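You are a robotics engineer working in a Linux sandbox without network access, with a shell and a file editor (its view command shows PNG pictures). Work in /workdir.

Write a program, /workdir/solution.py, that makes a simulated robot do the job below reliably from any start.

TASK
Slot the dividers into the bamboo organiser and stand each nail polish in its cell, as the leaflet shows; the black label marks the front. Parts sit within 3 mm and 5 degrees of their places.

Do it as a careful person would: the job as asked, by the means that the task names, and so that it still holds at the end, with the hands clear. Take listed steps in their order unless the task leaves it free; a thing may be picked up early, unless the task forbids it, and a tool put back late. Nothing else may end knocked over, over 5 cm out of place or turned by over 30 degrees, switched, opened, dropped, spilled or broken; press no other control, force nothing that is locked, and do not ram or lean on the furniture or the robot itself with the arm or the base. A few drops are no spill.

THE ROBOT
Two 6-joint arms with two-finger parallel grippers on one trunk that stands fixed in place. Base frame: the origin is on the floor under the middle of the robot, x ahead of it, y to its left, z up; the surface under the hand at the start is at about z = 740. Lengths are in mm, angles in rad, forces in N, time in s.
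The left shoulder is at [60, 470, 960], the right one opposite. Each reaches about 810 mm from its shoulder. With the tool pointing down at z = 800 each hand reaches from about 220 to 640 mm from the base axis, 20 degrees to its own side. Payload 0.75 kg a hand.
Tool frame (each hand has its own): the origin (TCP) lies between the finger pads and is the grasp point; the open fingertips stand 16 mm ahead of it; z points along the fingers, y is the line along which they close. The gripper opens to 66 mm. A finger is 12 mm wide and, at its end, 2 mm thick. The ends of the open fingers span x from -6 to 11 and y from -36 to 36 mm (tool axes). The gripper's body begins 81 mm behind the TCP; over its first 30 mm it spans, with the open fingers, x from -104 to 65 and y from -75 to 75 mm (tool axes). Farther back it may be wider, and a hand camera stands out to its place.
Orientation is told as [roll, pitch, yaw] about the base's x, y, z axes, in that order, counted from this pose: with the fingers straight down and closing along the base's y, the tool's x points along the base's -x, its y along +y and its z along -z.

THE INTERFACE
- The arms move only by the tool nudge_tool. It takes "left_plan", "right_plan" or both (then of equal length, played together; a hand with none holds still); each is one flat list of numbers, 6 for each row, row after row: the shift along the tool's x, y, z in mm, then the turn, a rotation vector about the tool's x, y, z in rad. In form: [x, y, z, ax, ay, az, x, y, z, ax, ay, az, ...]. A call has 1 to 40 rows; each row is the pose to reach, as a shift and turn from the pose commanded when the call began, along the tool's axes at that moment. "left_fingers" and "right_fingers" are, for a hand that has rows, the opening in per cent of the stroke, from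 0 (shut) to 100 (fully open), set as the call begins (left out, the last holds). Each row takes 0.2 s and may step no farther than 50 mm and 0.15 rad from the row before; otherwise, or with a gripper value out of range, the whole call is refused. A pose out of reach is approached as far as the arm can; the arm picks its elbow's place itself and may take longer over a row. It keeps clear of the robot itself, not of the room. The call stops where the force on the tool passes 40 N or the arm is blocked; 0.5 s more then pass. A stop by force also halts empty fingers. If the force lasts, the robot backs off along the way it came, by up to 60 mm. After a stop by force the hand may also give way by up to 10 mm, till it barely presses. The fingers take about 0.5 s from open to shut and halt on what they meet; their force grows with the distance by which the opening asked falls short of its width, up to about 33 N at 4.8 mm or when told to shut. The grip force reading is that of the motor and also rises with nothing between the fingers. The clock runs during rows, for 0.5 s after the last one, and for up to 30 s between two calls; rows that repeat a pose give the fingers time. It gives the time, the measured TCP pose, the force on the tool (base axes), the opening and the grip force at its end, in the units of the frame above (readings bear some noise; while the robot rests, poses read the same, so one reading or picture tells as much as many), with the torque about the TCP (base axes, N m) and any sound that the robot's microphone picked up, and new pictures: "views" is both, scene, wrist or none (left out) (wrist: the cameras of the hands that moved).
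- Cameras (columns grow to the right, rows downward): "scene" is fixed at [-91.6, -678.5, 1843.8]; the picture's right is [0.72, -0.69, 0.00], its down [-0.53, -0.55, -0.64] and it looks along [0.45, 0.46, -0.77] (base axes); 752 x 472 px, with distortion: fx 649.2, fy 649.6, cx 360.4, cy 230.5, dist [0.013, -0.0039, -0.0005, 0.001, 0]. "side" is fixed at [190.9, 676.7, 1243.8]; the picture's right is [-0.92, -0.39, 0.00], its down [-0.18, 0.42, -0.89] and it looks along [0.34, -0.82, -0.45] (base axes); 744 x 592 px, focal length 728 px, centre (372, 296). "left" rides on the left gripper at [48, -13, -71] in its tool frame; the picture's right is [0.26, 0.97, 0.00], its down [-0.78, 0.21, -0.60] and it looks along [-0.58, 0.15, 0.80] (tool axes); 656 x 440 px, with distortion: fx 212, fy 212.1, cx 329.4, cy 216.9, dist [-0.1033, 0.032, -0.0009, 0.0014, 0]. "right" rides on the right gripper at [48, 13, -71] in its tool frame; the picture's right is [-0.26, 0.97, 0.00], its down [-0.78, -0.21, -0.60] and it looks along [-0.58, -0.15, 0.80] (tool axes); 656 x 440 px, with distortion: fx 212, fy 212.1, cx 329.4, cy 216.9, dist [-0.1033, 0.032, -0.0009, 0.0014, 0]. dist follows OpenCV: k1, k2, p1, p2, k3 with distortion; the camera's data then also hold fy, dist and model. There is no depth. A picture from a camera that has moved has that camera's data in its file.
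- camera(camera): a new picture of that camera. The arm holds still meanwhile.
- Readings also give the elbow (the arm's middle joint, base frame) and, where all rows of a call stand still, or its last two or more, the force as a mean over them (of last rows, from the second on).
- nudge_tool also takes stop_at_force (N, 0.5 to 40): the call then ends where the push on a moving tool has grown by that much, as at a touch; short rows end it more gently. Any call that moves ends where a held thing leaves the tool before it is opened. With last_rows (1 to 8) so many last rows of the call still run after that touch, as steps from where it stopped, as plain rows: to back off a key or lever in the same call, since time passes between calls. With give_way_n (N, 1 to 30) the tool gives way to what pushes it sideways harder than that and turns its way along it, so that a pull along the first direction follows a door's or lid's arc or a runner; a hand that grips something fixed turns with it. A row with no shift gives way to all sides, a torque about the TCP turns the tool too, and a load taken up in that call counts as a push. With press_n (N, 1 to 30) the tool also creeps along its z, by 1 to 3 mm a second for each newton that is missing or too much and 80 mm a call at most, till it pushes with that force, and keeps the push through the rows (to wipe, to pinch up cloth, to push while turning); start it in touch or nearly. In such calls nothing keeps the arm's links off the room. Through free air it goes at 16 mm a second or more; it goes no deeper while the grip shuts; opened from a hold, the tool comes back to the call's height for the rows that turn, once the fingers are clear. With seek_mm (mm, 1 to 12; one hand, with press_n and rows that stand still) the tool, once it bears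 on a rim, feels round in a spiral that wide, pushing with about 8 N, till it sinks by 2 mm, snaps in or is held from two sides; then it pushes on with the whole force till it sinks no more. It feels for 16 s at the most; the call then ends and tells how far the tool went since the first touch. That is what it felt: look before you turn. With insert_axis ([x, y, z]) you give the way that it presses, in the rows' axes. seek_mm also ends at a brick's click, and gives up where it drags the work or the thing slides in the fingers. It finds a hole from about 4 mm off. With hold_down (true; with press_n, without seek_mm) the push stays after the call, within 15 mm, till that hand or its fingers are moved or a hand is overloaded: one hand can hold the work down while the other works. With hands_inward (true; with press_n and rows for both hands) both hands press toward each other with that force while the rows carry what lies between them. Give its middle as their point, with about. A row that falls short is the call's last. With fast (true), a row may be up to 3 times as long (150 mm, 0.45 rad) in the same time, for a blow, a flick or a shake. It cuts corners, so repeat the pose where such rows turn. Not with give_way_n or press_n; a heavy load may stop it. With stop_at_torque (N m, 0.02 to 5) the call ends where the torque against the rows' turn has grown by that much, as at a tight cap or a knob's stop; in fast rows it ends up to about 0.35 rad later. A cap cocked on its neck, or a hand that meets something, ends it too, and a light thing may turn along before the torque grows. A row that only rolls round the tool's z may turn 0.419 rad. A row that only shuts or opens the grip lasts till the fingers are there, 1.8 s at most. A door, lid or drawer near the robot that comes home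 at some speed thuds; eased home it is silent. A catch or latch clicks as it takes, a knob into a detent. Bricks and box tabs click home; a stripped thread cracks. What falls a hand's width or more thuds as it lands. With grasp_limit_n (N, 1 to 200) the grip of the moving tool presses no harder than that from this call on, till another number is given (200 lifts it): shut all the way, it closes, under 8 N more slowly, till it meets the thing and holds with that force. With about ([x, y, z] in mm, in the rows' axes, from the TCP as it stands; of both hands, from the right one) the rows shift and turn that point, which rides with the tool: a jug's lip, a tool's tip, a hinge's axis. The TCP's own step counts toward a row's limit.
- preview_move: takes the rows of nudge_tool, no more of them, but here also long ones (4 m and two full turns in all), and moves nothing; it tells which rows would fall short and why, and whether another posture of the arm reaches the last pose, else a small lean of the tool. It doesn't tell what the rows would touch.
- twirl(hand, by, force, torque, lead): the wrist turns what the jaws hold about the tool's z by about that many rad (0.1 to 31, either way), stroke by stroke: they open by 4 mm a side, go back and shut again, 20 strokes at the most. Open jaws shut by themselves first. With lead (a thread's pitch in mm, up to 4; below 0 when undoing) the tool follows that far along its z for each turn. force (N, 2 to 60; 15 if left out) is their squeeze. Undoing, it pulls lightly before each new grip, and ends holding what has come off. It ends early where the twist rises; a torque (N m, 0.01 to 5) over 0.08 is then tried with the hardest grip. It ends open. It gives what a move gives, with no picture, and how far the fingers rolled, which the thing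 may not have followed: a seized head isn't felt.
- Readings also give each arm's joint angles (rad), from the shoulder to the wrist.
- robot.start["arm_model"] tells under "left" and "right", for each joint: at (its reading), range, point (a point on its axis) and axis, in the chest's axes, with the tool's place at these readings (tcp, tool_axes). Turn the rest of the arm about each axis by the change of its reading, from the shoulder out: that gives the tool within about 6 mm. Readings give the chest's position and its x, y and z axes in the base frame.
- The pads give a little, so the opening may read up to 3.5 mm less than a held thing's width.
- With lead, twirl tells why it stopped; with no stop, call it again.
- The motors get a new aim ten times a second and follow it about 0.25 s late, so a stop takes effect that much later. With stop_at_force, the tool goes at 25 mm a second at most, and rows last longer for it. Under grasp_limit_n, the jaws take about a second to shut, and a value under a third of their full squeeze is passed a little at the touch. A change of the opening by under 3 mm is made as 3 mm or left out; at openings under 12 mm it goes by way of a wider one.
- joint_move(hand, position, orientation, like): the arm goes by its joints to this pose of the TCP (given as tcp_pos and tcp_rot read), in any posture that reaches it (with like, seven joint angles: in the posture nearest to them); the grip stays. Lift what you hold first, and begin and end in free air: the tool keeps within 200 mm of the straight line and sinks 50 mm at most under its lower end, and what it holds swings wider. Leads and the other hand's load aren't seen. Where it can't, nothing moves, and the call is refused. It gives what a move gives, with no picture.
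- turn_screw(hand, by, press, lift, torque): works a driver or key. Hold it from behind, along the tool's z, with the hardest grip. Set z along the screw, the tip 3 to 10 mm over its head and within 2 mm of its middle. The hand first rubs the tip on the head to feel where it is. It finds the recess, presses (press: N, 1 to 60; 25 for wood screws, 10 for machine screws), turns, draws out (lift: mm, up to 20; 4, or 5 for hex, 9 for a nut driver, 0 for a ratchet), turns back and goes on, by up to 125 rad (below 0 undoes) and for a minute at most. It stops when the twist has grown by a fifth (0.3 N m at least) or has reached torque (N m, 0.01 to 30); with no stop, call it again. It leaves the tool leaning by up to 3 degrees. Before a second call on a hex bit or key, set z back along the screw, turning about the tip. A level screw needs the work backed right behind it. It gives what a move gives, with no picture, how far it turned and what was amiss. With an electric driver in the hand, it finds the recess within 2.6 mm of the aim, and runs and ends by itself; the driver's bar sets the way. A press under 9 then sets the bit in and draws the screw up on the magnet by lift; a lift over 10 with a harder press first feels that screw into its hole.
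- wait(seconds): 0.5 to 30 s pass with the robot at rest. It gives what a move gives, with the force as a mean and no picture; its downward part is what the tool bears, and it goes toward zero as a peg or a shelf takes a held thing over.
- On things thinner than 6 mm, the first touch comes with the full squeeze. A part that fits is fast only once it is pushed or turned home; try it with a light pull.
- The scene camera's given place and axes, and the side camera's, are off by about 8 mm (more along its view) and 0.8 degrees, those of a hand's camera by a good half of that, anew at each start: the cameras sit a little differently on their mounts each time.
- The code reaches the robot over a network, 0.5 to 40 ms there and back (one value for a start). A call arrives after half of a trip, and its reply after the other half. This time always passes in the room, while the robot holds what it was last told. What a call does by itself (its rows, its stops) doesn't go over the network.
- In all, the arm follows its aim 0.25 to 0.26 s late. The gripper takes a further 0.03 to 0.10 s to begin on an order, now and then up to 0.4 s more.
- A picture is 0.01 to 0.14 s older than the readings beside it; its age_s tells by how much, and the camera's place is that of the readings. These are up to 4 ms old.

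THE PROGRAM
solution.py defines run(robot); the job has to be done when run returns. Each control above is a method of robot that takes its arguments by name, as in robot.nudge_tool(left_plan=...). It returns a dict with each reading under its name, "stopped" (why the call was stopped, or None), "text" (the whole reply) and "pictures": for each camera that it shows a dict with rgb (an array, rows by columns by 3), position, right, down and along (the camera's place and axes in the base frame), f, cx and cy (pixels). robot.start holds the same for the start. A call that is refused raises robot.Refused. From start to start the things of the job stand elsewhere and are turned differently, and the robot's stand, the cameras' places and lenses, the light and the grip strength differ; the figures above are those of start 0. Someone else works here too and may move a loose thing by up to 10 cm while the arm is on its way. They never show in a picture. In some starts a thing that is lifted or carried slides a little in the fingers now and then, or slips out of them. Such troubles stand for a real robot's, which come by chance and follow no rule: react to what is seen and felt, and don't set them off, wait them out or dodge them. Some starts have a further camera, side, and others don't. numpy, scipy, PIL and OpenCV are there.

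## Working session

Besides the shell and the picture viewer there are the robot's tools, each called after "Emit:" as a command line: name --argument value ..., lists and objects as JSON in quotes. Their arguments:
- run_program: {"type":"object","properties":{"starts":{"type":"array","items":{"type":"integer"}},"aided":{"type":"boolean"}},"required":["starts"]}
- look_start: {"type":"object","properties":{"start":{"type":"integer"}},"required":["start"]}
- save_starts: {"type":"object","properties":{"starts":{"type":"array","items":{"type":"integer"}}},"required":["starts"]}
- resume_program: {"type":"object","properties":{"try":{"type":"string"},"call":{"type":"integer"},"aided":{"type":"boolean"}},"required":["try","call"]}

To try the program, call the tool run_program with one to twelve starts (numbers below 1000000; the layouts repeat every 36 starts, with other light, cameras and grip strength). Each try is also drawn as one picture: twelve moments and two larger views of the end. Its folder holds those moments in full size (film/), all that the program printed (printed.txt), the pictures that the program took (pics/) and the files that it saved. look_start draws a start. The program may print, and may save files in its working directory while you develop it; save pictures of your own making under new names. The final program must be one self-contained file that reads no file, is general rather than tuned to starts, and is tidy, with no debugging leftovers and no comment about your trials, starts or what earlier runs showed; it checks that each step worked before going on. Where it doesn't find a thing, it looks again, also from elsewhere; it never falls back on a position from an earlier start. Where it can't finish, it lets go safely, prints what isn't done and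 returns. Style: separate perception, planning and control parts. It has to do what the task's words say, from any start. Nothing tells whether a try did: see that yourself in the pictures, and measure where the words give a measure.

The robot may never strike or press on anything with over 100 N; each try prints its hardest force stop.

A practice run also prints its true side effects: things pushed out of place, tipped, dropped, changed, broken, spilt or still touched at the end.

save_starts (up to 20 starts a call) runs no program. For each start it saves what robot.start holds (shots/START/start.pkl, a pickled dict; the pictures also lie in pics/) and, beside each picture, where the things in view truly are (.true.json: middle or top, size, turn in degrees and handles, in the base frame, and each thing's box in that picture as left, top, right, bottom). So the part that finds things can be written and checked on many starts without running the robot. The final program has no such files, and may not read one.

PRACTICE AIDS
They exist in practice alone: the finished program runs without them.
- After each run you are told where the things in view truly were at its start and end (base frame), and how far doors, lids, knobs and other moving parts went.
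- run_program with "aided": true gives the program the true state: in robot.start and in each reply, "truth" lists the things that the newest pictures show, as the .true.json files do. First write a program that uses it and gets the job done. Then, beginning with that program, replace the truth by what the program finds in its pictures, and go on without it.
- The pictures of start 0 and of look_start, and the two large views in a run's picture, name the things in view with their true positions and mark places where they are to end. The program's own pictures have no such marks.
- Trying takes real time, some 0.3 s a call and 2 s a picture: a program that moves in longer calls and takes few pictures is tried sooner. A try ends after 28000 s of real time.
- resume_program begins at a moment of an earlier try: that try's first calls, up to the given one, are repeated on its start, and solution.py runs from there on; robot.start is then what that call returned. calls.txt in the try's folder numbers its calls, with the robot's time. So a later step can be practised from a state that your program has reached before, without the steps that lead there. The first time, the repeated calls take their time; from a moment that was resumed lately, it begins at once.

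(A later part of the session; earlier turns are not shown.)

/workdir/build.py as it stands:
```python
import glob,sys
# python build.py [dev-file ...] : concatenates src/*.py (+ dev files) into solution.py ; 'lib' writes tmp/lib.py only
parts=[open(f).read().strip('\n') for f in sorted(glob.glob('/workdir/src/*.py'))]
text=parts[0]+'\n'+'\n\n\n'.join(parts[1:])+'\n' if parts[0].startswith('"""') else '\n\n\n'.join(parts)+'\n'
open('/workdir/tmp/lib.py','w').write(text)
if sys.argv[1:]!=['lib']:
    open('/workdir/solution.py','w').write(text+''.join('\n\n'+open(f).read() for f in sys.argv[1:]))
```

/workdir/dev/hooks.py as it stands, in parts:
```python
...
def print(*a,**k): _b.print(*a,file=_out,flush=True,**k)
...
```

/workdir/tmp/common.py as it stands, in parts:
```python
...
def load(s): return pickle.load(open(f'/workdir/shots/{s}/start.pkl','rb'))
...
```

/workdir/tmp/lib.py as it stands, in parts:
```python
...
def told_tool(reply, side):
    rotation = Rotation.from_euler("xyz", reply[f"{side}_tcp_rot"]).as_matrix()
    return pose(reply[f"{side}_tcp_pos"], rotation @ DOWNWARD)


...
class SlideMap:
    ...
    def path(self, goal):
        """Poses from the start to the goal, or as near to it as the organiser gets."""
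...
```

```bash
cd /workdir/tmp && cat > t106.py <<'E'
from t97 import *
import os
for run in sys.argv[1:]:
  for d in sorted(glob.glob('/workdir/runs/%s_*'%run)):
    if not os.path.exists(d+'/log.pkl'): continue
    log=pickle.load(open(d+'/log.pkl','rb'))['log']; s=''
    for i in range(1,len(log)-1):
        k,kw,o=log[i]
        if k=='nudge_tool' and kw.get('right_fingers')==0 and 'left_fingers' not in kw and log[i+1][0]=='nudge_tool' and o.get('truth') and log[i+1][2].get('truth') and 12<log[i+1][2]['right_gripper_width']<20:
            r=[]
            for q in (o,log[i+1][2]):
                T=told_tool(q,'right'); B=[t for t in q['truth'] if 'bottle' in t['name']]
                if not B: break
                t=min(B,key=lambda t:np.linalg.norm(np.array(t['centre'])-T[:3,3])); r.append((t['yaw']-np.degrees(np.arctan2(T[1,1],T[0,1])),t['centre'][2]-T[2,3]))
            if len(r)==2: s+=' %.0f/%.0f'%((r[1][0]-r[0][0]+180)%360-180,r[1][1]-r[0][1])
    print(d[-12:],s)
E
python t106.py 048 050 051
```

```text
048_start216  1/-5 0/0 -3/-5 1/-3 -0/-2 0/-2 1/-4 -0/-3
048_start217  1/0 0/0 -0/-0 -1/1 1/-1 0/0 1/-0 0/-0
048_start222  1/-3 1/0 1/-2 1/-3 0/-0 1/-1 -0/-2 1/-2 0/-3 0/-3
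048_start226  0/2 0/1 0/1 0/0 0/1 -1/2 -0/0 1/1 0/1
050_start198  -2/1 -2/2 -3/-0 0/2 -1/0 -2/1 -0/2
050_start199  -0/2 0/0 -1/2 2/-2 -0/2 -0/1 -1/3 -0/3 -0/-0
050_start200  -2/-2 -1/2 -1/-0 -1/0 -1/0 -2/-0 -0/2
050_start201  3/-5 2/0 2/0 2/-5 2/-4 -0/-4 1/-3 2/-6 0/-6
050_start202  2/-4 2/-3 2/-2 0/-4 1/-1 2/-4 1/-4
050_start203  3/1 1/-2 1/-1 2/-7 1/-2 1/0 2/-3 1/-4
050_start204  2/2 1/1 2/1 1/-3 1/0 2/1 1/-1
050_start205  0/-2 0/-1 0/-1 -0/0 0/-0 0/-2 -0/-2
050_start206  -0/-4 1/-0 1/-5 0/-5 1/-5 -1/-5 1/-4 1/-4 -0/-4
050_start222  1/-3 1/-0 1/-3 1/-3 -0/-2 1/-2 1/-4 -0/-2
050_start226  0/2 0/1 0/1 1/1 1/1 -0/2 -0/1
050_start227  1/-5 0/-3 0/-3 -1/-4 1/-1 1/-5 -0/-2
051_start199  -5/2 -1/2 0/2 -0/2 0/2 3/-2 -0/3
051_start203  4/-2 0/-0 2/-2 2/-0 1/-8 1/-2 2/-3 1/-4
051_start207  0/1 0/0 0/0 1/0 -1/0 -0/0 0/0
051_start208  -1/-2 -0/-1 -1/-1 -0/1 -1/-0 -1/-2 -0/-0
051_start209  -2/0 -2/-0 -2/-1 4/2 -1/1 -7/-2 -1/2
051_start210  -4/-0 0/0 -0/1 0/2 0/0 0/1 -3/0 -0/1
051_start211  1/-0 -1/1 -2/1 -0/2 -0/1 -0/2 3/2
051_start212  3/1 2/1 2/2 2/-4 6/-4 3/-1 1/-4
051_start213  0/-2 0/-2 0/-1 0/-2 0/-1 0/-2 0/-2
051_start214  1/-2 1/-1 1/-1 -0/-1 1/-2 0/-2 -0/-1
051_start215  -2/3 -1/2 -3/1 0/5 -1/1 -2/4 0/3
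051_start222  2/-3 1/-2 1/-2 0/-2 0/-1 1/-3 1/-3
```

```bash
cd /workdir/tmp && python - <<'E'
from t97 import *
for name,ns in (('051_start199',(245,246,247,249)),('050_start199',(253,254,255,257)),('051_start209',(382,383,384)),('051_start212',(374,375,376))):
    log=Run(name).d['log']
    for n in ns:
        k,kw,o=log[n-1]; P=np.reshape(kw['right_plan'],(-1,6)); p0=np.array(o['right_tcp_pos']); t=min([t for t in o['truth'] if 'bottle' in t['name']],key=lambda t:np.linalg.norm(np.array(t['centre'])-p0))
        print(name,n,len(P),P[-1].round(2).tolist(),{a:b for a,b in kw.items() if 'plan' not in a},o['time'],o['right_gripper_width'],o['right_grasp_force'],t['centre'],t['yaw'],t['tilt'])
print(log[375][2]['text'][:1500])
E
grep -n "def cheapest" -A22 ../src/60_planning.py | head -40
```

```text
051_start199 245 4 [4.64, 0.06, 7.48, -0.0, 0.01, 0.0] {} 467.5 43.7 0.0 [592.0, -337.0, 784.0] -90.0 0
051_start199 246 4 [-0.43, -0.19, -0.68, 0.0, -0.0, -0.0] {'right_fingers': 0.0} 468.8 17.2 33.2 [592.0, -337.0, 784.0] -90.0 0
051_start199 247 31 [-340.15, 306.77, 45.47, 0.06, -0.01, 0.17] {} 475.8 17.2 32.9 [422.0, 73.0, 883.0] -105.0 1
051_start199 249 4 [15.92, -3.03, 29.93, -0.0, 0.0, 0.01] {} 477.3 17.2 33.3 [422.0, 75.0, 855.0] -105.0 0
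050_start199 253 4 [3.3, -0.77, 8.06, 0.0, -0.0, 0.0] {} 473.5 43.7 0.1 [592.0, -337.0, 784.0] -90.0 0
050_start199 254 4 [0.49, 0.83, -0.0, -0.0, 0.0, 0.0] {'right_fingers': 0.0} 474.8 17.4 33.0 [592.0, -336.0, 784.0] -90.0 1
050_start199 255 31 [-286.35, 358.78, 21.92, 0.06, -0.01, 0.15] {} 481.7 17.4 32.8 [422.0, 72.0, 884.0] -100.0 1
050_start199 257 4 [14.4, -3.06, 31.77, -0.0, 0.0, -0.01] {} 483.2 17.4 32.7 [423.0, 74.0, 853.0] -100.0 1
051_start209 382 4 [4.85, -2.49, 8.77, 0.0, -0.0, 0.0] {} 649.5 44.0 0.0 [528.0, -337.0, 784.0] -90.0 0
051_start209 383 4 [0.26, 0.37, -0.0, -0.0, 0.0, 0.0] {'right_fingers': 0.0} 650.8 17.0 32.9 [528.0, -337.0, 784.0] -90.0 0
051_start209 384 30 [-155.12, 427.79, -35.28, 0.01, 0.03, 0.15] {} 657.5 17.0 32.9 [318.0, 43.0, 878.0] -105.0 0
051_start212 374 4 [3.59, -2.82, 9.53, -0.0, -0.0, 0.01] {} 630.3 44.5 0.1 [464.0, -263.0, 784.0] -90.0 0
051_start212 375 4 [0.21, 0.09, -0.0, -0.0, 0.0, 0.0] {'right_fingers': 0.0} 631.6 17.2 30.0 [465.0, -264.0, 784.0] -90.0 0
051_start212 376 16 [-53.52, 139.84, -94.09, 0.12, -0.03, 0.18] {} 635.4 17.2 29.7 [382.0, -137.0, 881.0] -96.0 0
time: 635.4
left_tcp_pos: [462.1, 64.4, 979.0]
left_tcp_rot: [0.028, -1.014, -1.948]
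left_ft_force: [6.9, -5.4, -4.6]
left_wrist_torque: [0.07, -0.17, 0.18]
left_gripper_width: 65.9
left_grasp_force: 0.1
left_joint angles: [0.492, 0.66, 0.0, 1.168, 1.051, 1.312, -1.733]
left_elbow: [263.3, 360.9, 1161.0]
right_tcp_pos: [389.9, -147.2, 908.9]
right_tcp_rot: [-0.068, -0.29, 0.553]
right_ft_force: [-6.7, -8.8, -1.2]
right_wrist_torque: [0.26, -0.11, 0.08]
right_gripper_width: 17.2
right_grasp_force: 29.7
right_joint angles: [0.838, 0.281, 0.0, 1.745, -0.192, 0.866, 0.398]
right_elbow: [153.8, -366.1, 1232.2]
left joints allow a turn about the tool's z of: [1.222, -4.712]
right joints allow a turn about the tool's z of: [2.618, -3.491]
chest position: [0.1, -0.1, 959.9]
chest axes: [[1.0, 0.0, 0.0], [0.0, 1.0, 0.0], [0.0, 0.0, 1.0]]
67:def cheapest(chain, options, obstacles, floor, shunned=()):
68-    """Of some (cost, grip) pairs the best, with crowding and nearness to shunned tool poses counted in; or (inf, None)."""
69-    least, best = np.inf, None
70-    for cost, grip in sorted(options, key=lambda option: option[0]):
71-        if cost >= least:
72-            break
73-        if lowest_point(grip) > floor:
74-            cost += crowding(grip, obstacles) + 50 * sum(distance(grip.tool, tool, 60) < 22 for tool in shunned)
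75-            if cost < least and chain.is_easy(grip.tool) and chain.overreach(backed(grip.tool, APPROACH)) < 0:
76-                least, best = cost, grip
77-    return least, best
78-
79-
80-def top_grip(along, tilt, depth):
81-    """The tool's pose for holding a top edge that runs along x, the fingers centred on a point of it."""
82-    return tool_pose((along + (5 + depth) * np.sin(tilt), 0, -depth), 0, tilt)
83-
84-
85-def best_hold(kind, tilt):
86-    """Dividers are held deep, and midway between two notches, so that the fingers end up inside cells."""
87-    return (0 if kind == "long" else -PITCH / 2), tilt, (15 if tilt < 0.48 else 10)
88-
89-
```

```bash
cd /workdir && grep -n -i "stop\|force" runs/047_start217/calls.txt | head -5; tail -32 runs/047_start217/calls.txt | cut -c1-220; ls runs/047_start217/pics | tail -16; cat runs/047_start217/printed.txt
```

```text
443 749.3 s camera
444 749.3 s camera
445 751.4 s nudge_tool
446 753.1 s nudge_tool
447 754.5 s nudge_tool
448 755.8 s nudge_tool
449 757.5 s nudge_tool
450 760.1 s nudge_tool
451 760.1 s camera
452 760.1 s camera
453 768.8 s nudge_tool
454 768.8 s camera
455 768.8 s camera
456 771.5 s nudge_tool
457 771.5 s camera
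458 771.5 s camera
459 773.5 s nudge_tool
460 774.8 s nudge_tool
461 777.0 s nudge_tool
462 785.9 s nudge_tool
463 787.8 s nudge_tool
464 790.6 s nudge_tool
465 793.3 s nudge_tool
466 794.1 s joint_move
467 794.8 s joint_move
468 800.6 s nudge_tool
469 800.6 s camera
470 804.5 s nudge_tool
471 804.5 s camera
472 807.1 s nudge_tool
473 807.1 s camera
474 812.2 s nudge_tool
497_right.json
497_right.png
499_left.json
499_left.png
500_right.json
500_right.png
503_left.json
503_left.png
504_right.json
504_right.png
515_right.json
515_right.png
517_right.json
517_right.png
519_right.json
519_right.png
```

```bash
cd /workdir && cat src/65_places.py; sed -n 1,66p src/60_planning.py
```

```text
# --------------------------------------------------------------------------------------------------
# Planning, part 2: where the organiser has to stand for the left hand to reach all its slots and the
# right hand all its cells, how it gets there, and where the cameras look from.
# --------------------------------------------------------------------------------------------------

MOST_EFFORT = 48.0
LOOKOUTS = ((500, 230, 1030, 0.0, 0.2), (540, 340, 990, -0.3, 0.1), (350, 170, 1000, -0.2, 0.5), (330, 180, 1030, 0.0, 0.0),
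            (380, 420, 1030, 0.3, 0.1))
LOW_LOOKOUTS = tuple((x, y + 50, z - 70, yaw, tilt) for x, y, z, yaw, tilt in LOOKOUTS)


def wall_grips(side):
    """The tool's poses, in the organiser's frame, for holding either side wall; the least tilted first."""
    return [facing @ pose((0, (1 if side == "left" else -1) * (ORGANISER_HALF[1] - 6), RIM)) @ top_grip(x, tilt, 4)
            for tilt in TILTS for x in (-0.5 * PITCH, 0.5 * PITCH, -1.5 * PITCH) for facing in (np.eye(4), HALF_TURN)]


def wall_costs(chain, side, places):
    """The effort of each wall grip (first axis) with the organiser at each pose."""
    costs = []
    for grip in wall_grips(side):
        tools = places @ grip
        outward = np.where(tools[..., 0, 0] < 0, 0, np.inf)
        costs.append(effort(strain(chain, tools, 30), tilt_of(grip)) + outward)
    return np.array(costs)


def plan_wall_grips(chains, path):
    """A grip for each hand that serves for as much of the path as can be, and how many poses that is."""
    costs = {side: np.maximum.accumulate(wall_costs(chains[side], side, path), axis=1) for side in SIDES}
    count = min(np.isfinite(costs[side]).sum(1).max() for side in SIDES)
    return {side: wall_grips(side)[costs[side][:, count - 1].argmin()] for side in SIDES}, count


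def divider_strain(chain, places, kind, tilt):
    """The strain of holding a divider at these poses, with the tool facing away from the shoulder."""
    away = ((places[..., :2, 3] - chain.shoulder[:2]) * places[..., :2, 0]).sum(-1) >= 0
    places = np.where(away[..., None, None], places, places @ HALF_TURN)
    return strain(chain, places @ top_grip(*best_hold(kind, tilt)), DIVIDER_LIFT)


def bottle_strain(chain, feet, tilt):
    """The strain of holding a bottle at these feet, or carrying it over them, with the tool facing away from the shoulder."""
    out, _, up = apply(cap_grip(tilt), chain.wrist)
    radius = np.linalg.norm(feet[..., :2] - chain.shoulder[:2], axis=-1) + out
    return np.maximum(*[chain.excess(radius, feet[..., 2] + lift + up - chain.shoulder[2]) for lift in (0, BOTTLE_LIFT)])


def stage_efforts(chains, places, stage):
    """The least effort of putting in each part of a stage (first axis) with the organiser at each pose."""
    if stage == "bottles":
        strains = [[bottle_strain(chains["right"], (places @ cell)[..., :3, 3], tilt) for tilt in TILTS]
                   for cell in CELLS.values()]
    else:
        strains = [[divider_strain(chains["left"], places @ slot, stage, tilt) for tilt in DIVIDER_TILTS]
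                   for name, slot in SLOTS.items() if DIVIDER_KINDS[name] == stage]
    return np.array([np.min([effort(s, tilt) for s, tilt in zip(by_tilt, TILTS)], axis=0) for by_tilt in strains])


class SlideMap:
    """The poses to which both hands can slide the organiser past some outlines, and the best ways there."""

    GRID = np.arange(296, 700, 8.0), np.arange(-256, 200, 8.0), np.radians(np.arange(-70, 41, 5))
    SCALE = np.array([1, 1, 130])

    def __init__(self, chains, start, outlines):
        self.chains, self.height = chains, start[2, 3]
        self.facing = np.eye(4) if start[0, 0] > 0 else HALF_TURN
        cells = np.vstack([self._cell(start), list(itertools.product(*self.GRID))])
        places = np.tile(pose(Z * self.height), (len(cells), 1, 1))
        places[:, :2, 3], places[:, :3, :3] = cells[:, :2], Rotation.from_rotvec(np.outer(cells[:, 2], Z)).as_matrix()
        room = clearance(places, ORGANISER_HALF, outlines)
        free = room > min(4, room[0] - 4)
        for side in SIDES:
            free[free] = np.isfinite(wall_costs(chains[side], side, places[free])).any(0)
        free[0] = True
        self.cells, self.places, self.room = cells[free], places[free] @ self.facing, room[free]
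        first, second = cKDTree(self.cells * self.SCALE).query_pairs(18.5, output_type="ndarray").T
        length = np.linalg.norm((self.cells[first] - self.cells[second]) * self.SCALE, axis=1) + 0.01
        tightness = np.maximum(18 - np.minimum(self.room[first], self.room[second]), 0)
        graph = coo_matrix((length * (1 + (tightness / 8) ** 2), (first, second)), (len(self.cells),) * 2)
        self.travel, self.previous = dijkstra(graph, directed=False, indices=0, return_predecessors=True)

    def _cell(self, place):
        return np.r_[place[:2, 3], yaw_of(place @ self.facing)]

    def path(self, goal):
        """Poses from the start to the goal, or as near to it as the organiser gets."""
        misses = np.linalg.norm((self.cells - self._cell(goal)) * self.SCALE, axis=1)
        index = np.where(np.isfinite(self.travel), misses, np.inf).argmin()
        cells = [self._cell(goal)] if misses[index] < 12 else []
        while index >= 0:
            cells.insert(0, self.cells[index])
            index = self.previous[index]
        cells = np.array(cells)
        for _ in range(3):
            cells[1:-1] = (cells[:-2] + cells[1:-1] + cells[2:]) / 3
        return np.array([flat_pose(x, y, self.height, yaw) @ self.facing for x, y, yaw in cells])

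    def workplace(self, stages):
        """The pose that suits the first stage and as many after it as can be, or None."""
        usable = np.isfinite(self.travel) & (self.room > 7)
        places = self.places[usable]
        travel = (self.travel[usable] / 25 + np.maximum(15 - self.room[usable], 0)
                  + 5 * np.abs(self.cells[usable, 2] - self.cells[0, 2]))
        by_stage = [stage_efforts(self.chains, places, stage) for stage in stages]
        for count in range(len(stages), 0, -1):
            efforts = np.concatenate(by_stage[:count])
            costs = np.where(efforts.max(0) < MOST_EFFORT - 8, (efforts.max(0) + efforts.mean(0)) / 2 + travel, np.inf)
            if np.isfinite(costs).any():
                return places[costs.argmin()]
        return None


def lookout_pose(side, x, y, z, yaw, tilt):
    sign = 1 if side == "left" else -1
    return tool_pose((x, sign * y, z), sign * yaw, tilt)


def viewpoints(chain, point):
    """Poses of the tool for its camera to look down at a point from the left, from the right and from straight behind."""
    yaw, found = heading(chain, point), []
    for roll in (-0.4, 0.4, 0.0):
        tools = (turn_about(point, turn(Z, yaw) @ X, roll) @ tool_pose(point, yaw, tilt) @ pose((55, 0, -220))
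                 for tilt in (0.2, 0.05, 0.4, -0.15, 0.6, 0.8))
        found += itertools.islice((tool for tool in tools if chain.overreach(tool) < -10 and chain.is_easy(tool)), 1)
    return found


def watching_pose(chain, point, line=None):
    """The free hand's pose for looking at a point from its own side, and well across a line there; or None."""
    options = []
    for degrees, away, tilt in itertools.product(range(50, 161, 10), (300, 250), (55, 40, 25)):
        yaw = -np.sign(chain.shoulder[1]) * np.radians(degrees)
        eye = point + turn(Z, yaw) @ (-away, 0, 0.57 * away)
        tool = tool_pose(eye, yaw, np.radians(tilt)) @ pose((-48, 0, 71))
        cramped = (max(chain.overreach(tool) + 15, 0) + max(eye[0] - 620, 0)
                   + max(270 - np.linalg.norm(apply(tool, chain.wrist) - chain.shoulder), 0))
        lengthwise = 0 if line is None else max(0.64 - abs(line @ turn(Z, yaw) @ Y), 0)
        options.append((abs(degrees - 110) / 10 - away / 25 - tilt / 10 + cramped + 40 * lengthwise, tool))
    return next((tool for _, tool in sorted(options, key=lambda option: option[0]) if chain.posture(tool) is not None), None)
# --------------------------------------------------------------------------------------------------
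# Planning, part 1: grips. A part is best taken so that it can go straight to its place. One that has
# fallen is taken as it can be, and set down where it can be taken better.
# --------------------------------------------------------------------------------------------------

Grip = collections.namedtuple("Grip", "tool opening width rise", defaults=[0.0])

TILTS = np.radians([10, 15, 20, 25, 30, 34, 38, 42])
DIVIDER_TILTS = TILTS[:6]
TURNS = np.array([flat_pose(0, 0, 0, angle) for angle in np.radians(np.arange(0, 360, 10))])
TURNING_COSTS = 30 * np.minimum(np.abs(wrap(np.radians(np.arange(0, 360, 10)))), 0.5)
EASY_REACH, DETOUR = 18.0, 90.0
APPROACH, DIVIDER_LIFT, BOTTLE_LIFT = 28.0, 62.0, BOTTLE_HEIGHT + 20
STAND_FRONT, STAND_TOP = 188.0, 845.0
HAND_CORNERS = np.array([(x, side * y, z) for x, y, z in ((67, 28, -71), (40, 75, -81), (-40, 75, -81), (-115, 25, -95))
                         for side in (-1, 1)], float)
WALL_OPENING, DIVIDER_OPENING, SCOOP_OPENING, EDGE_OPENING, BOTTLE_OPENING, BOTTLE_RELEASE = 38.0, 19.0, 52.0, 56.0, 44.0, 32.0


def heading(chain, points):
    return np.arctan2(points[..., 1] - chain.shoulder[1], points[..., 0] - chain.shoulder[0])


def askew(chain, tools):
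    """How far the tool is turned from facing away from the shoulder."""
    return np.abs(wrap(np.arctan2(-tools[..., 0, 1], tools[..., 1, 1]) - heading(chain, tools[..., :3, 3])))


def tilt_of(held):
    """The tool's tilt when it holds an upright part at this pose in the part's frame."""
    return np.arctan2(-held[..., 2, 0], -held[..., 2, 2])


def backed(tool, way):
    """The tool drawn back, as nearly upward as can be without moving its fingers sideways."""
    return shifted(tool, way * unit(Z - tool[:3, 1] * tool[2, 1]))


def strain(chain, tools, lift, slack=0.0):
    """The overreach with the tool at these poses or lifted from them; infinite next to the robot's stand, less some slack."""
    lifted = tools + pose(Z * lift) - np.eye(4)
    corners = (tools[..., None, :3, :3] @ HAND_CORNERS[:, :, None])[..., 0] + tools[..., None, :3, 3]
    on_stand = ((corners[..., 0] < STAND_FRONT - slack) & (corners[..., 2] < STAND_TOP - slack)).any(-1)
    return np.where(on_stand, np.inf, np.maximum(chain.overreach(tools), chain.overreach(lifted)))


def effort(overreach, tilt=0.0):
    """A cost that prefers an upright tool and a bent arm."""
    return np.where(overreach > 0, np.inf, np.degrees(np.abs(tilt)) + 1.2 * np.maximum(overreach + EASY_REACH, 0))


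def crowding(grip, obstacles):
    """A cost of how deep some points lie in the hand, with 3 mm to spare, as its fingers open or shut."""
    local = apply(inverse(grip.tool), obstacles)
    boxes = hand_shape(grip.opening, grip.opening - (20 if grip.rise else grip.width - 12)).boxes
    local = local[(np.abs(local[:, 1]) < 81) & (np.abs(local[:, 0] + 26) < 100) & (local[:, 2] < 21)][:, None]
    depth = np.minimum(local - boxes[:, 0], boxes[:, 1] - local).min(-1).max(initial=-3) + 3
    return 5 * depth + 25 * max(depth - 4, 0) ** 2 if depth < 10 else np.inf


def lowest_point(grip):
    """The height of the open fingers' lowest point, or of the hand's less some room to spare."""
    fingers = np.vstack([(hull + Y * grip.opening / 2) * (1, side, 1) for hull in FINGER_HULLS for side in (-1, 1)])
    return min(apply(grip.tool, fingers)[:, 2].min(), apply(grip.tool, HAND_CORNERS)[:, 2].min() - 20)
```

```bash
cd /workdir/tmp && python - <<'E'
import pickle,glob,numpy as np
for d in ['048_start217']+[x.split('/')[-1] for x in sorted(glob.glob('/workdir/runs/051_*'))]:
    log=pickle.load(open('/workdir/runs/%s/log.pkl'%d,'rb'))['log']; s=''
    for i,(k,kw,o) in enumerate(log):
        if k=='nudge_tool' and o['left_gripper_width']<15 and o['right_gripper_width']<15 and 'left_fingers' not in kw:
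            s+=' [%d rows %d] L%s R%s'%(i+1,len(kw['left_plan'])//6,np.round(o['left_ft_force']),np.round(o['right_ft_force']))
    print(d[-3:],s)
E
```

```text
217  [27 rows 40] L[  7. -13.  -9.] R[  4.   8. -10.] [429 rows 40] L[-24.  25.  11.] R[-20.  -9.   6.]
199  [21 rows 32] L[  9. -13.  -7.] R[  6.  11. -10.] [443 rows 32] L[-25.  21.   6.] R[-18. -11.   7.]
203  [21 rows 40] L[  9. -12.  -7.] R[  7.  13. -10.] [508 rows 40] L[-24.  19.   8.] R[-28. -18.   6.]
207  [24 rows 34] L[  4.  -7. -11.] R[  6.  13. -10.] [461 rows 32] L[-21.  14.   9.] R[-24. -18.   6.]
208  [24 rows 38] L[  8. -13.  -2.] R[  6.  13. -12.] [437 rows 38] L[-24.  14.   5.] R[-24. -19.   7.]
209  [21 rows 32] L[  8. -13.  -8.] R[  6.  11. -10.] [447 rows 32] L[-26.  21.   7.] R[-13.  -7.   6.]
210  [24 rows 40] L[-8.  8. -1.] R[  4.   6. -12.] [491 rows 40] L[-22.  14.   7.] R[-24. -21.   8.] [492 rows 2] L[-19.  11.   8.] R[-22. -18.   9.]
211  [21 rows 22] L[-6. 25. -1.] R[10.  4. -8.] [35 rows 20] L[  6. -18.  -8.] R[-8. -8.  2.] [142 rows 18] L[  7. -14.  -6.] R[-5. -9.  1.] [448 rows 36] L[-22.  26.  10.] R[-19. -10.   8.] [462 rows 12] L[-18.  24.   4.] R[-19.  -7.   6.]
212  [21 rows 34] L[  8. -12.  -2.] R[  6.  11. -11.] [456 rows 34] L[-21.  17.   6.] R[-21. -12.   6.]
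213  [21 rows 34] L[  5.  -8. -10.] R[ 7. 13. -9.] [431 rows 34] L[-22.  16.   6.] R[-25. -19.   8.]
214  [21 rows 32] L[  8. -14. -10.] R[  7.  12. -10.] [437 rows 32] L[-26.  20.   7.] R[-20. -12.   6.]
215  [27 rows 40] L[-6. 12. -1.] R[ 6. 11. -3.] [437 rows 40] L[-13.   7.   6.] R[-23. -18.   7.]
222  [21 rows 32] L[  8. -14.  -2.] R[  6.  12. -11.] [443 rows 34] L[-24.  21.   7.] R[-16.  -8.   4.]
```

```bash
cd /workdir && cp -r src tmp/src_052; echo '{}' > dev/opts.json; python build.py; python tmp/lint.py; wc -l solution.py; grep -n "open(\|pickle\|np.load\|imwrite\|dbg\|hooks\|opts" solution.py
```

```text
unused def run
unused arg effect place
2463 lines; longer than 120/130/140: [67, 0, 0]
2462 solution.py
```

```bash
cd /workdir && sed -n 1,420p solution.py
```

```text
"""Slots seven dividers into a bamboo organiser and stands seven nail polishes in their cells.

The hands' cameras find the organiser, the rack of dividers and the bottles. Edge models of these are fitted to
the pictures, and one Kalman filter turns the fits into the parts' poses and the soft arms' true poses. Both hands
slide the organiser within easy reach, the left hand puts the dividers in, the right hand the bottles, and both
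slide it back. Each step is checked in pictures and tried again if it fails; dropped parts are looked for.
"""
import collections
import itertools

import cv2
import numpy as np
from scipy.sparse import coo_matrix
from scipy.sparse.csgraph import dijkstra
from scipy.spatial import cKDTree
from scipy.spatial.transform import Rotation

# --------------------------------------------------------------------------------------------------
# Geometry: poses are 4 x 4 matrices, twists are [shift, rotation vector], lengths are in mm.
# --------------------------------------------------------------------------------------------------

X, Y, Z = np.eye(3)
DOWNWARD, HALF_TURN = np.diag([-1.0, 1.0, -1.0]), np.diag([-1.0, -1.0, 1.0, 1.0])


def unit(vectors):
    vectors = np.asarray(vectors, float)
    return vectors / np.maximum(np.linalg.norm(vectors, axis=-1, keepdims=True), 1e-9)


def wrap(angle):
    return (angle + np.pi) % (2 * np.pi) - np.pi


def skew(v):
    return np.array([[0, -v[2], v[1]], [v[2], 0, -v[0]], [-v[1], v[0], 0.0]])


def turn(axis, angle):
    k = skew(axis)
    return np.eye(3) + np.sin(angle) * k + (1 - np.cos(angle)) * k @ k


def pose(position=(0, 0, 0), rotation=None):
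    result = np.eye(4)
    result[:3, 3] = position
    if rotation is not None:
        result[:3, :3] = rotation
    return result


def flat_pose(x, y, z, yaw):
    return pose((x, y, z), turn(Z, yaw))


def yaw_of(place):
    return np.arctan2(place[1, 0], place[0, 0])


def inverse(place):
    return pose(-place[:3, :3].T @ place[:3, 3], place[:3, :3].T)


def apply(place, points):
    return np.asarray(points, float) @ place[:3, :3].T + place[:3, 3]


def shifted(place, shift):
    return pose(place[:3, 3] + shift, place[:3, :3])


def twist_pose(twist):
    return pose(twist[:3], turn(unit(twist[3:]), np.linalg.norm(twist[3:])))


def pose_twist(place):
    return np.r_[place[:3, 3], Rotation.from_matrix(place[:3, :3]).as_rotvec()]


def gap(start, end):
    """The shift and the turn from one pose to another, along the axes of their common frame."""
    return np.r_[end[:3, 3] - start[:3, 3], Rotation.from_matrix(end[:3, :3] @ start[:3, :3].T).as_rotvec()]


def distance(start, end, lever=200.0):
    """How far apart two poses are, a turn counting as the way it makes at the end of a lever."""
    return np.linalg.norm(gap(start, end) * np.repeat([1, lever], 3))


def blend(start, end, part):
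    step = gap(start, end) * part
    return pose(start[:3, 3] + step[:3], twist_pose(step)[:3, :3] @ start[:3, :3])


def turn_about(point, axis, angle):
    rotation = turn(axis, angle)
    return pose(point - rotation @ point, rotation)


def nearest_half_turn(place, reference):
    """The pose, or the same turned by half a turn about its z, whichever is nearer to the reference."""
    return place if place[:3, 0] @ reference[:3, 0] >= 0 else place @ HALF_TURN


def rectangle(place, half):
    return apply(place, [(x * half[0], y * half[1], 0) for x, y in ((1, 1), (-1, 1), (-1, -1), (1, -1))])[:, :2]


def lattice(low, high, spacing):
    """Points that fill a box."""
    size = np.subtract(high, low)
    counts = np.maximum(np.rint(size / spacing), 1).astype(int)
    return low + (np.indices(counts).reshape(3, -1).T + 0.5) / counts * size


def adjoint(place):
    rotation = place[:3, :3]
    return np.block([[rotation, skew(place[:3, 3]) @ rotation], [np.zeros((3, 3)), rotation]])


def spread(shift, degrees):
    """The covariance of a twist with these standard deviations."""
    return np.diag(np.r_[np.broadcast_to(shift, 3), np.radians(np.broadcast_to(degrees, 3))] ** 2)


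def tool_pose(position, yaw, tilt=0.0):
    """The tool pointing down, its tip swung by tilt toward the heading yaw."""
    return pose(position, turn(Z, yaw) @ DOWNWARD @ turn(Y, -tilt))


class Chain:
    """The kinematics of one arm."""

    JOINTS = [0, 1, 3, 4, 5, 6]
    LEVER = np.r_[1, 1, 1, 200, 200, 200]
    MARGIN = np.array([0.1, 0.035, 0.3, 0.1, 0.06, 0.1])

    def __init__(self, model, chest):
        self.zero = np.array(model["at"])[self.JOINTS]
        self.low, self.high = np.array(model["range"])[self.JOINTS].T
        self.points = apply(chest, np.array(model["point"])[self.JOINTS])
        self.axes = unit(np.array(model["axis"])[self.JOINTS] @ chest[:3, :3].T)
        self.home = chest @ pose(model["tcp"], Rotation.from_matrix(np.array(model["tool_axes"]).T).as_matrix())
        self.shoulder = self.points[1]
        self.wrist = apply(inverse(self.home), self.points[4])
        upper_arm = turn(self.axes[1], self.high[1] - 0.08 - self.zero[1]) @ (self.points[2] - self.shoulder)
        self.lowest_elbow = np.array([np.hypot(*upper_arm[:2]), upper_arm[2]])
        self.forearm = np.linalg.norm(self.points[4] - self.points[2])

    def forward(self, angles):
        """The tool's pose, and the joints' twists in the base frame as columns."""
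        place, twists = np.eye(4), np.zeros((6, 6))
        for i, (axis, point, angle) in enumerate(zip(self.axes, self.points, angles - self.zero)):
            twists[3:, i] = place[:3, :3] @ axis
            twists[:3, i] = skew(apply(place, point)) @ twists[3:, i]
            place = place @ turn_about(point, axis, angle)
        return place @ self.home, twists

    def refine(self, angles, position):
        """Coarse joint readings, changed as little as brings the tool to a finely read position."""
        place, twists = self.forward(angles)
        return angles + np.linalg.pinv((adjoint(pose(-place[:3, 3])) @ twists)[:3]) @ (position - place[:3, 3])

    def solve(self, goal, angles):
        """The joint angles near the given ones that reach the goal, or None."""
        angles = np.array(angles, float)
        for _ in range(40):
            place, twists = self.forward(angles)
            error = gap(place, goal) * self.LEVER
            if np.abs(error).max() < 0.01:
                inside = (angles > self.low + self.MARGIN).all() and (angles < self.high - self.MARGIN).all()
                return angles if inside else None
            jacobian = adjoint(pose(-place[:3, 3])) @ twists * self.LEVER[:, None]
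            step = np.linalg.solve(jacobian.T @ jacobian + np.eye(6), jacobian.T @ error)
            angles += step * min(1.0, 0.35 / np.abs(step).max())
        return None

    def posture(self, goal):
        """Elbow-up joint angles for the goal, or None."""
        offset = apply(goal, self.wrist) - self.shoulder
        zero_heading = np.arctan2(*np.cross(self.axes[1], Z)[1::-1])
        for flip in (0, np.pi):
            waist = wrap(self.zero[0] + (np.arctan2(offset[1], offset[0]) - zero_heading + flip) * self.axes[0][2])
            seed = np.array([waist, 0.0, 1.3, 0.0, 1.3, 0.0])
            place = self.forward(seed)[0]
            if (place[:3, 3] - self.shoulder)[:2] @ offset[:2] > 0:
                seed[5] = yaw_of(inverse(goal) @ place)
                return self.solve(goal, seed)
        return None

    @staticmethod
    def mirrored(angles):
        """The joint angles that give the same pose with the wrist rolled over."""
        return np.r_[angles[:3], wrap(angles[3] + np.pi), -angles[4], wrap(angles[5] + np.pi)]

    def is_easy(self, goal):
        """Whether the goal is reached with the wrist well bent and not rolled far."""
        angles = self.posture(goal)
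        return angles is not None and angles[4] > 0.25 and abs(angles[3]) < 1.4 and abs(angles[5]) < 2.8

    def line(self, start, end, step):
        """Poses on a straight line, closer at its ends. If an even turn would wring the wrist, they turn as the joints do."""
        def parts(length):
            return (1 - np.cos(np.linspace(0, np.pi, int(1.5 * length / step) + 3)[1:])) / 2

        def is_smooth():
            return all(map(self.is_easy, poses)) and np.abs(np.diff([first, *map(self.posture, poses)], axis=0)).max() < 0.5

        poses = [blend(start, end, part) for part in parts(distance(start, end))]
        first, last = self.posture(start), self.posture(end)
        swing = 0 if first is None or last is None else np.abs(last - first).max()
        if swing < 1.2 or is_smooth():
            return poses
        return [pose(blend(start, end, part)[:3, 3], self.forward(first + (last - first) * part)[0][:3, :3])
                for part in parts(max(distance(start, end), 200 * swing))]

    def excess(self, radius, height):
        """How far a wrist so far out from the shoulder and over it is beyond what elbow and shoulder allow."""
        by_elbow = np.hypot(radius, height) - 0.989 * (np.linalg.norm(self.lowest_elbow) + self.forearm)
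        by_shoulder = np.hypot(np.maximum(radius - self.lowest_elbow[0], 0), np.minimum(height - self.lowest_elbow[1], 0))
        return np.maximum(by_elbow, by_shoulder - self.forearm)

    def overreach(self, tools):
        """How far these poses of the tool are beyond reach; below zero within it."""
        wrist = tools[..., :3, :3] @ self.wrist + tools[..., :3, 3] - self.shoulder
        return self.excess(np.linalg.norm(wrist[..., :2], axis=-1), wrist[..., 2])


# --------------------------------------------------------------------------------------------------
# Models: the parts, the hand and the leaflet's plan.
# The organiser's frame lies on the table under its middle, with x from the label to the back.
# A divider's frame is the middle of its top edge, with x along it. A bottle's is its foot.
# --------------------------------------------------------------------------------------------------

TABLE, TRAY_FLOOR = 740.0, 5.0
ORGANISER_HALF = np.array([111.5, 137.0])
WALL, RIB, RIM, FLOOR, PITCH = 8.0, 4.0, 46.0, 6.0, 51.0
DIVIDER_HALF = {"long": 128.5, "short": 103.0}
DIVIDER_HEIGHT, DIVIDER_THICKNESS, NOTCH, NOTCH_MOUTH = 40.0, 5.0, 5.7, 8.0
DIVIDER_KINDS = {f"divider {i + 1}": kind for i, kind in enumerate(["short", "long"] * 3 + ["short"])}
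RACK_HALF, LANE = np.array([140.0, 120.0]), 33.0
RACK_PLACES = {name: pose((0, (i - 3) * LANE, TRAY_FLOOR + DIVIDER_HEIGHT)) for i, name in enumerate(DIVIDER_KINDS)}
RACK_POSTS = np.array([(x, place[1, 3] + y, 18) for place in RACK_PLACES.values() for x in (-58, -46, 46, 58) for y in (-6, 6)])
BODY_RADIUS, CAP_RADIUS, CAP_MIDDLE, BOTTLE_HEIGHT = 18.0, 9.0, 60.0, 78.0
BOTTLE_PROFILE = np.array([(0, 0.3), (17.9, 0.3), (17.9, 33.9), (16.7, 36.7), (9.7, 42.4), (8.4, 78.2), (0, 78.3)])
FULL_OPENING, PAD_MIDDLE = 66.0, np.array([3.0, 0, 8])

# The leaflet: long dividers first, then the short ones, then the bottles.
SLOTS = dict(zip(sorted(DIVIDER_KINDS, key=DIVIDER_KINDS.get),
                 [flat_pose(x * PITCH, 0, RIM, -np.pi / 2) for x in (1, 0, -1)]
                 + [flat_pose(0, y * PITCH, RIM, 0) for y in (1.5, 0.5, -0.5, -1.5)]))
CELLS = {colour: pose((x * PITCH, y * PITCH, FLOOR)) for colour, x, y in (
    ("red", 1.5, 2), ("orange", 1.5, 1), ("yellow", 1.5, 0), ("green", 1.5, -1), ("blue", 1.5, -2),
    ("pink", -0.5, 1), ("purple", -0.5, -1))}
PARTS = {**SLOTS, **CELLS}

# Hue, its tolerance (degrees) and the least saturation; and the same where a picture is overexposed.
TINTS = {"red": (2, 10, 0.5), "orange": (21, 9, 0.52), "yellow": (49, 10, 0.5), "green": (128, 28, 0.3),
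         "blue": (218, 18, 0.42), "purple": (273, 22, 0.3), "pink": (336, 14, 0.15), "bamboo": (38, 22, 0.22)}
GLARING_TINTS = {"orange": (34, 9, 0.5), "yellow": (57, 9, 0.3), "pink": (316, 22, 0.1), "bamboo": (54, 14, 0.14)}

# Kinds of edge: of a lit top face, against what lies behind, of a notch, of wood on the lining, of a finger, of a bottle.
TOP, OUTLINE, CUT, BORDER, DARK, PAINT = range(6)


def title(name):
    return f"the {name} bottle" if name in CELLS else f"{DIVIDER_KINDS[name]} {name}" if name in SLOTS else f"the {name}"


def middle_of(name):
    return Z * (BOTTLE_HEIGHT if name in CELLS else -DIVIDER_HEIGHT) / 2


class Shape:
    """Boxes that hide what lies behind them, and points on the edges that a picture shows."""

    def __init__(self):
        self.boxes, self.rows = np.zeros((0, 2, 3)), np.zeros((0, 13))

    def box(self, corner, opposite):
        self.boxes = np.concatenate([self.boxes, np.sort([corner, opposite], axis=0)[None]])

    def edge(self, start, end, face, outward, kind):
        """Points 1 mm apart on the edge where a face with this normal ends toward outward."""
        start, end = np.array(start, float), np.array(end, float)
        count = max(1, int(np.linalg.norm(end - start) - 1))
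        along = unit(end - start)
        points = (start + end) / 2 + along * (np.arange(count) - (count - 1) / 2)[:, None]
        self.rows = np.vstack([self.rows, np.c_[points, np.tile(np.r_[along, face, outward, kind], (count, 1))]])

    def edges(self, eye):
        """The rows of the edge points that are turned toward the eye."""
        to_eye, kind = unit(eye - self.rows[:, :3]), self.rows[:, 12]
        facing, outer_facing = (to_eye * self.rows[:, 6:9]).sum(1), (to_eye * self.rows[:, 9:12]).sum(1)
        shown = (facing > np.where(kind == CUT, 0.2, 0.03)) & ((kind != OUTLINE) | (outer_facing < 0.02))
        return self.rows[shown | (kind == DARK)]

    def surface(self):
        """Points on the shape that a hand has to keep clear of."""
        return self.rows[::4, :3]

    def filling(self, spacing):
        return np.vstack([lattice(low, high, spacing) for low, high in self.boxes])

    def hides(self, eye, points):
        ray = points - eye
        ray[np.abs(ray) < 1e-9] = 1e-9
        crossings = (self.boxes[None] - eye) / ray[:, None, None, :]
        enter, leave = crossings.min(2).max(2), crossings.max(2).min(2)
        return ((enter < leave) & (enter < 1) & (leave > 0)).any(1)


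class BottleShape(Shape):
    """A solid of revolution, whose outline depends on where it is seen from."""

    def __init__(self, colour):
        super().__init__()
        self.colour = colour

    @staticmethod
    def radius(height):
        return np.interp(height, *BOTTLE_PROFILE[1:-1].T[::-1], 0, 0)

    def edges(self, eye):
        outline, rings = Shape(), []
        bearing, distance = np.arctan2(eye[1], eye[0]), np.hypot(eye[0], eye[1])
        normals = unit(np.diff(BOTTLE_PROFILE, axis=0)[:, ::-1] * (1, -1))
        for start, end, (out, up) in zip(BOTTLE_PROFILE[1:-2], BOTTLE_PROFILE[2:-1], normals[1:-1]):
            cosine = (start[0] * out + (start[1] - eye[2]) * up) / (out * distance + 1e-9)
            for side in (-1, 1) if abs(cosine) < 0.95 else ():
                radial = turn(Z, bearing + side * np.arccos(cosine)) @ X
                plane = np.array([radial, Z])
                outline.edge(start @ plane, end @ plane, 0 * Z, (out, up) @ plane, PAINT)
        for (radius, height), below, above in zip(BOTTLE_PROFILE[1:-1], normals, normals[1:]):
            angles = np.arange(0, 2 * np.pi, 1 / radius)
            radial = np.c_[np.cos(angles), np.sin(angles), 0 * angles]
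            points, faces = radial * radius + Z * height, [radial * out + Z * up for out, up in (below, above)]
            seen = [((eye - points) * face).sum(1) > 0 for face in faces]
            keep = (seen[0] != seen[1]) | seen[1] & (height > BOTTLE_HEIGHT - 1) & (unit(eye - Z * height)[2] > 0.3)
            outward = np.where((seen[0] & seen[1])[:, None], radial, unit(faces[0] + faces[1]))
            rings.append(np.c_[points, np.cross(Z, radial), 0 * points, outward, 0 * angles + PAINT][keep])
        return np.vstack([outline.rows] + rings)

    def surface(self):
        heights = np.r_[1, 17, 34, 48:BOTTLE_HEIGHT:9.8]
        return np.array([turn(Z, angle) @ (self.radius(z), 0, z) for z in heights for angle in np.arange(0, 6.2, np.pi / 5)])

    def filling(self, spacing):
        points = lattice((-BODY_RADIUS, -BODY_RADIUS, 0), (BODY_RADIUS, BODY_RADIUS, BOTTLE_HEIGHT), spacing)
        return points[np.hypot(points[:, 0], points[:, 1]) < self.radius(points[:, 2])]

    def hides(self, eye, points):
        way = unit(eye - points)
        nearest = np.clip(((Z * BOTTLE_HEIGHT / 2 - points) * way).sum(1), 40, np.linalg.norm(eye - points, axis=1))
        samples = points[:, None] + way[:, None] * (nearest[:, None] + np.arange(-39, 42, 2.0))[..., None]
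        return (np.hypot(samples[..., 0], samples[..., 1]) < self.radius(samples[..., 2])).any(1)


def between_slots(half, centres, width):
    ends = [-half] + [centre + side * width / 2 for centre in centres for side in (-1, 1)] + [half]
    return list(zip(ends[::2], ends[1::2]))


def grid_lines(count):
    return (np.arange(count) - (count - 1) / 2) * PITCH


def organiser_shape():
    shape = Shape()
    for axis, side in itertools.product((0, 1), (-1, 1)):
        out, along = np.eye(3)[axis] * side, np.eye(3)[1 - axis]
        span = along * ORGANISER_HALF[1 - axis]
        outer, groove, inner = (out * (ORGANISER_HALF[axis] - depth) for depth in (0, WALL, WALL + RIB))
        shape.box(outer - span, groove + span + Z * RIM)
        shape.edge(outer - span + Z * RIM, outer + span + Z * RIM, Z, out, TOP)
        shape.edge(outer - span + Z * 2, outer + span + Z * 2, out, -Z, OUTLINE)
        ribs = between_slots(ORGANISER_HALF[1 - axis] - WALL - RIB, grid_lines(4 - axis), NOTCH_MOUTH)
        for i, (start, end) in enumerate(np.array(ribs)[..., None] * along):
            shape.box(inner + start, groove + end + Z * RIM)
            shape.edge(inner + start + Z * RIM, inner + end + Z * RIM, Z, -out, TOP)
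            shape.edge(inner + start + Z * FLOOR, inner + end + Z * FLOOR, -out, -Z, BORDER)
            if i > 0:
                shape.edge(inner + start + Z * RIM, groove + start + Z * RIM, Z, -along, TOP)
            if i < len(ribs) - 1:
                shape.edge(inner + end + Z * RIM, groove + end + Z * RIM, Z, along, TOP)
    return shape


def divider_shape(kind):
    """Long dividers are notched from above, short ones from below."""
    shape = Shape()
    half, y, height = DIVIDER_HALF[kind], DIVIDER_THICKNESS / 2, DIVIDER_HEIGHT
    upper, lower = (grid_lines(4), []) if kind == "long" else ([], grid_lines(3))
    for notches, top in ((upper, 0), (lower, -height / 2)):
        for start, end in between_slots(half, notches, NOTCH):
            shape.box((start, -y, top - height / 2), (end, y, top))
    for side in (-1, 1):
        for start, end in between_slots(half, upper, NOTCH_MOUTH):
            shape.edge((start, side * y, 0), (end, side * y, 0), Z, side * Y, TOP)
            x = end if side > 0 else start
            shape.edge((x, -y, 0), (x, y, 0), Z, side * X, TOP)
        for start, end in between_slots(half, lower, NOTCH_MOUTH):
            shape.edge((start, side * y, -height), (end, side * y, -height), side * Y, -Z, OUTLINE)
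        for way in (-1, 1):
            corner = (way * half, side * y, 2 - height), (way * half, side * y, 0)
            shape.edge(*corner, side * Y, way * X, CUT)
            shape.edge(*corner, way * X, side * Y, OUTLINE)
            for notches, start in ((upper, -2), (lower, 2 - height)):
                for x in np.add(notches, way * NOTCH / 2):
                    shape.edge((x, side * y, start), (x, side * y, -height / 2), side * Y, -way * X, CUT)
    return shape


def fallen_shape(upright, up):
    """Of a divider that lies or leans, with this direction pointing up, the outlines of the lit faces are what shows."""
    shape = Shape()
    rows = np.vstack([upright.rows, upright.rows[np.abs(upright.rows[:, 3]) > 0.5][:, np.r_[0:6, 9:12, 6:9, 12]]])
    light, light_beside = rows[:, 6:9] @ up, np.maximum(rows[:, 9:12] @ up, 0)
    rows[:, 12] = np.where(rows[:, 12] == CUT, CUT, np.where(light > light_beside + 0.5, TOP, OUTLINE))
    shape.boxes, shape.rows = upright.boxes, rows[light > 0.4 - 0.7 * np.abs(rows[:, 7])]
```

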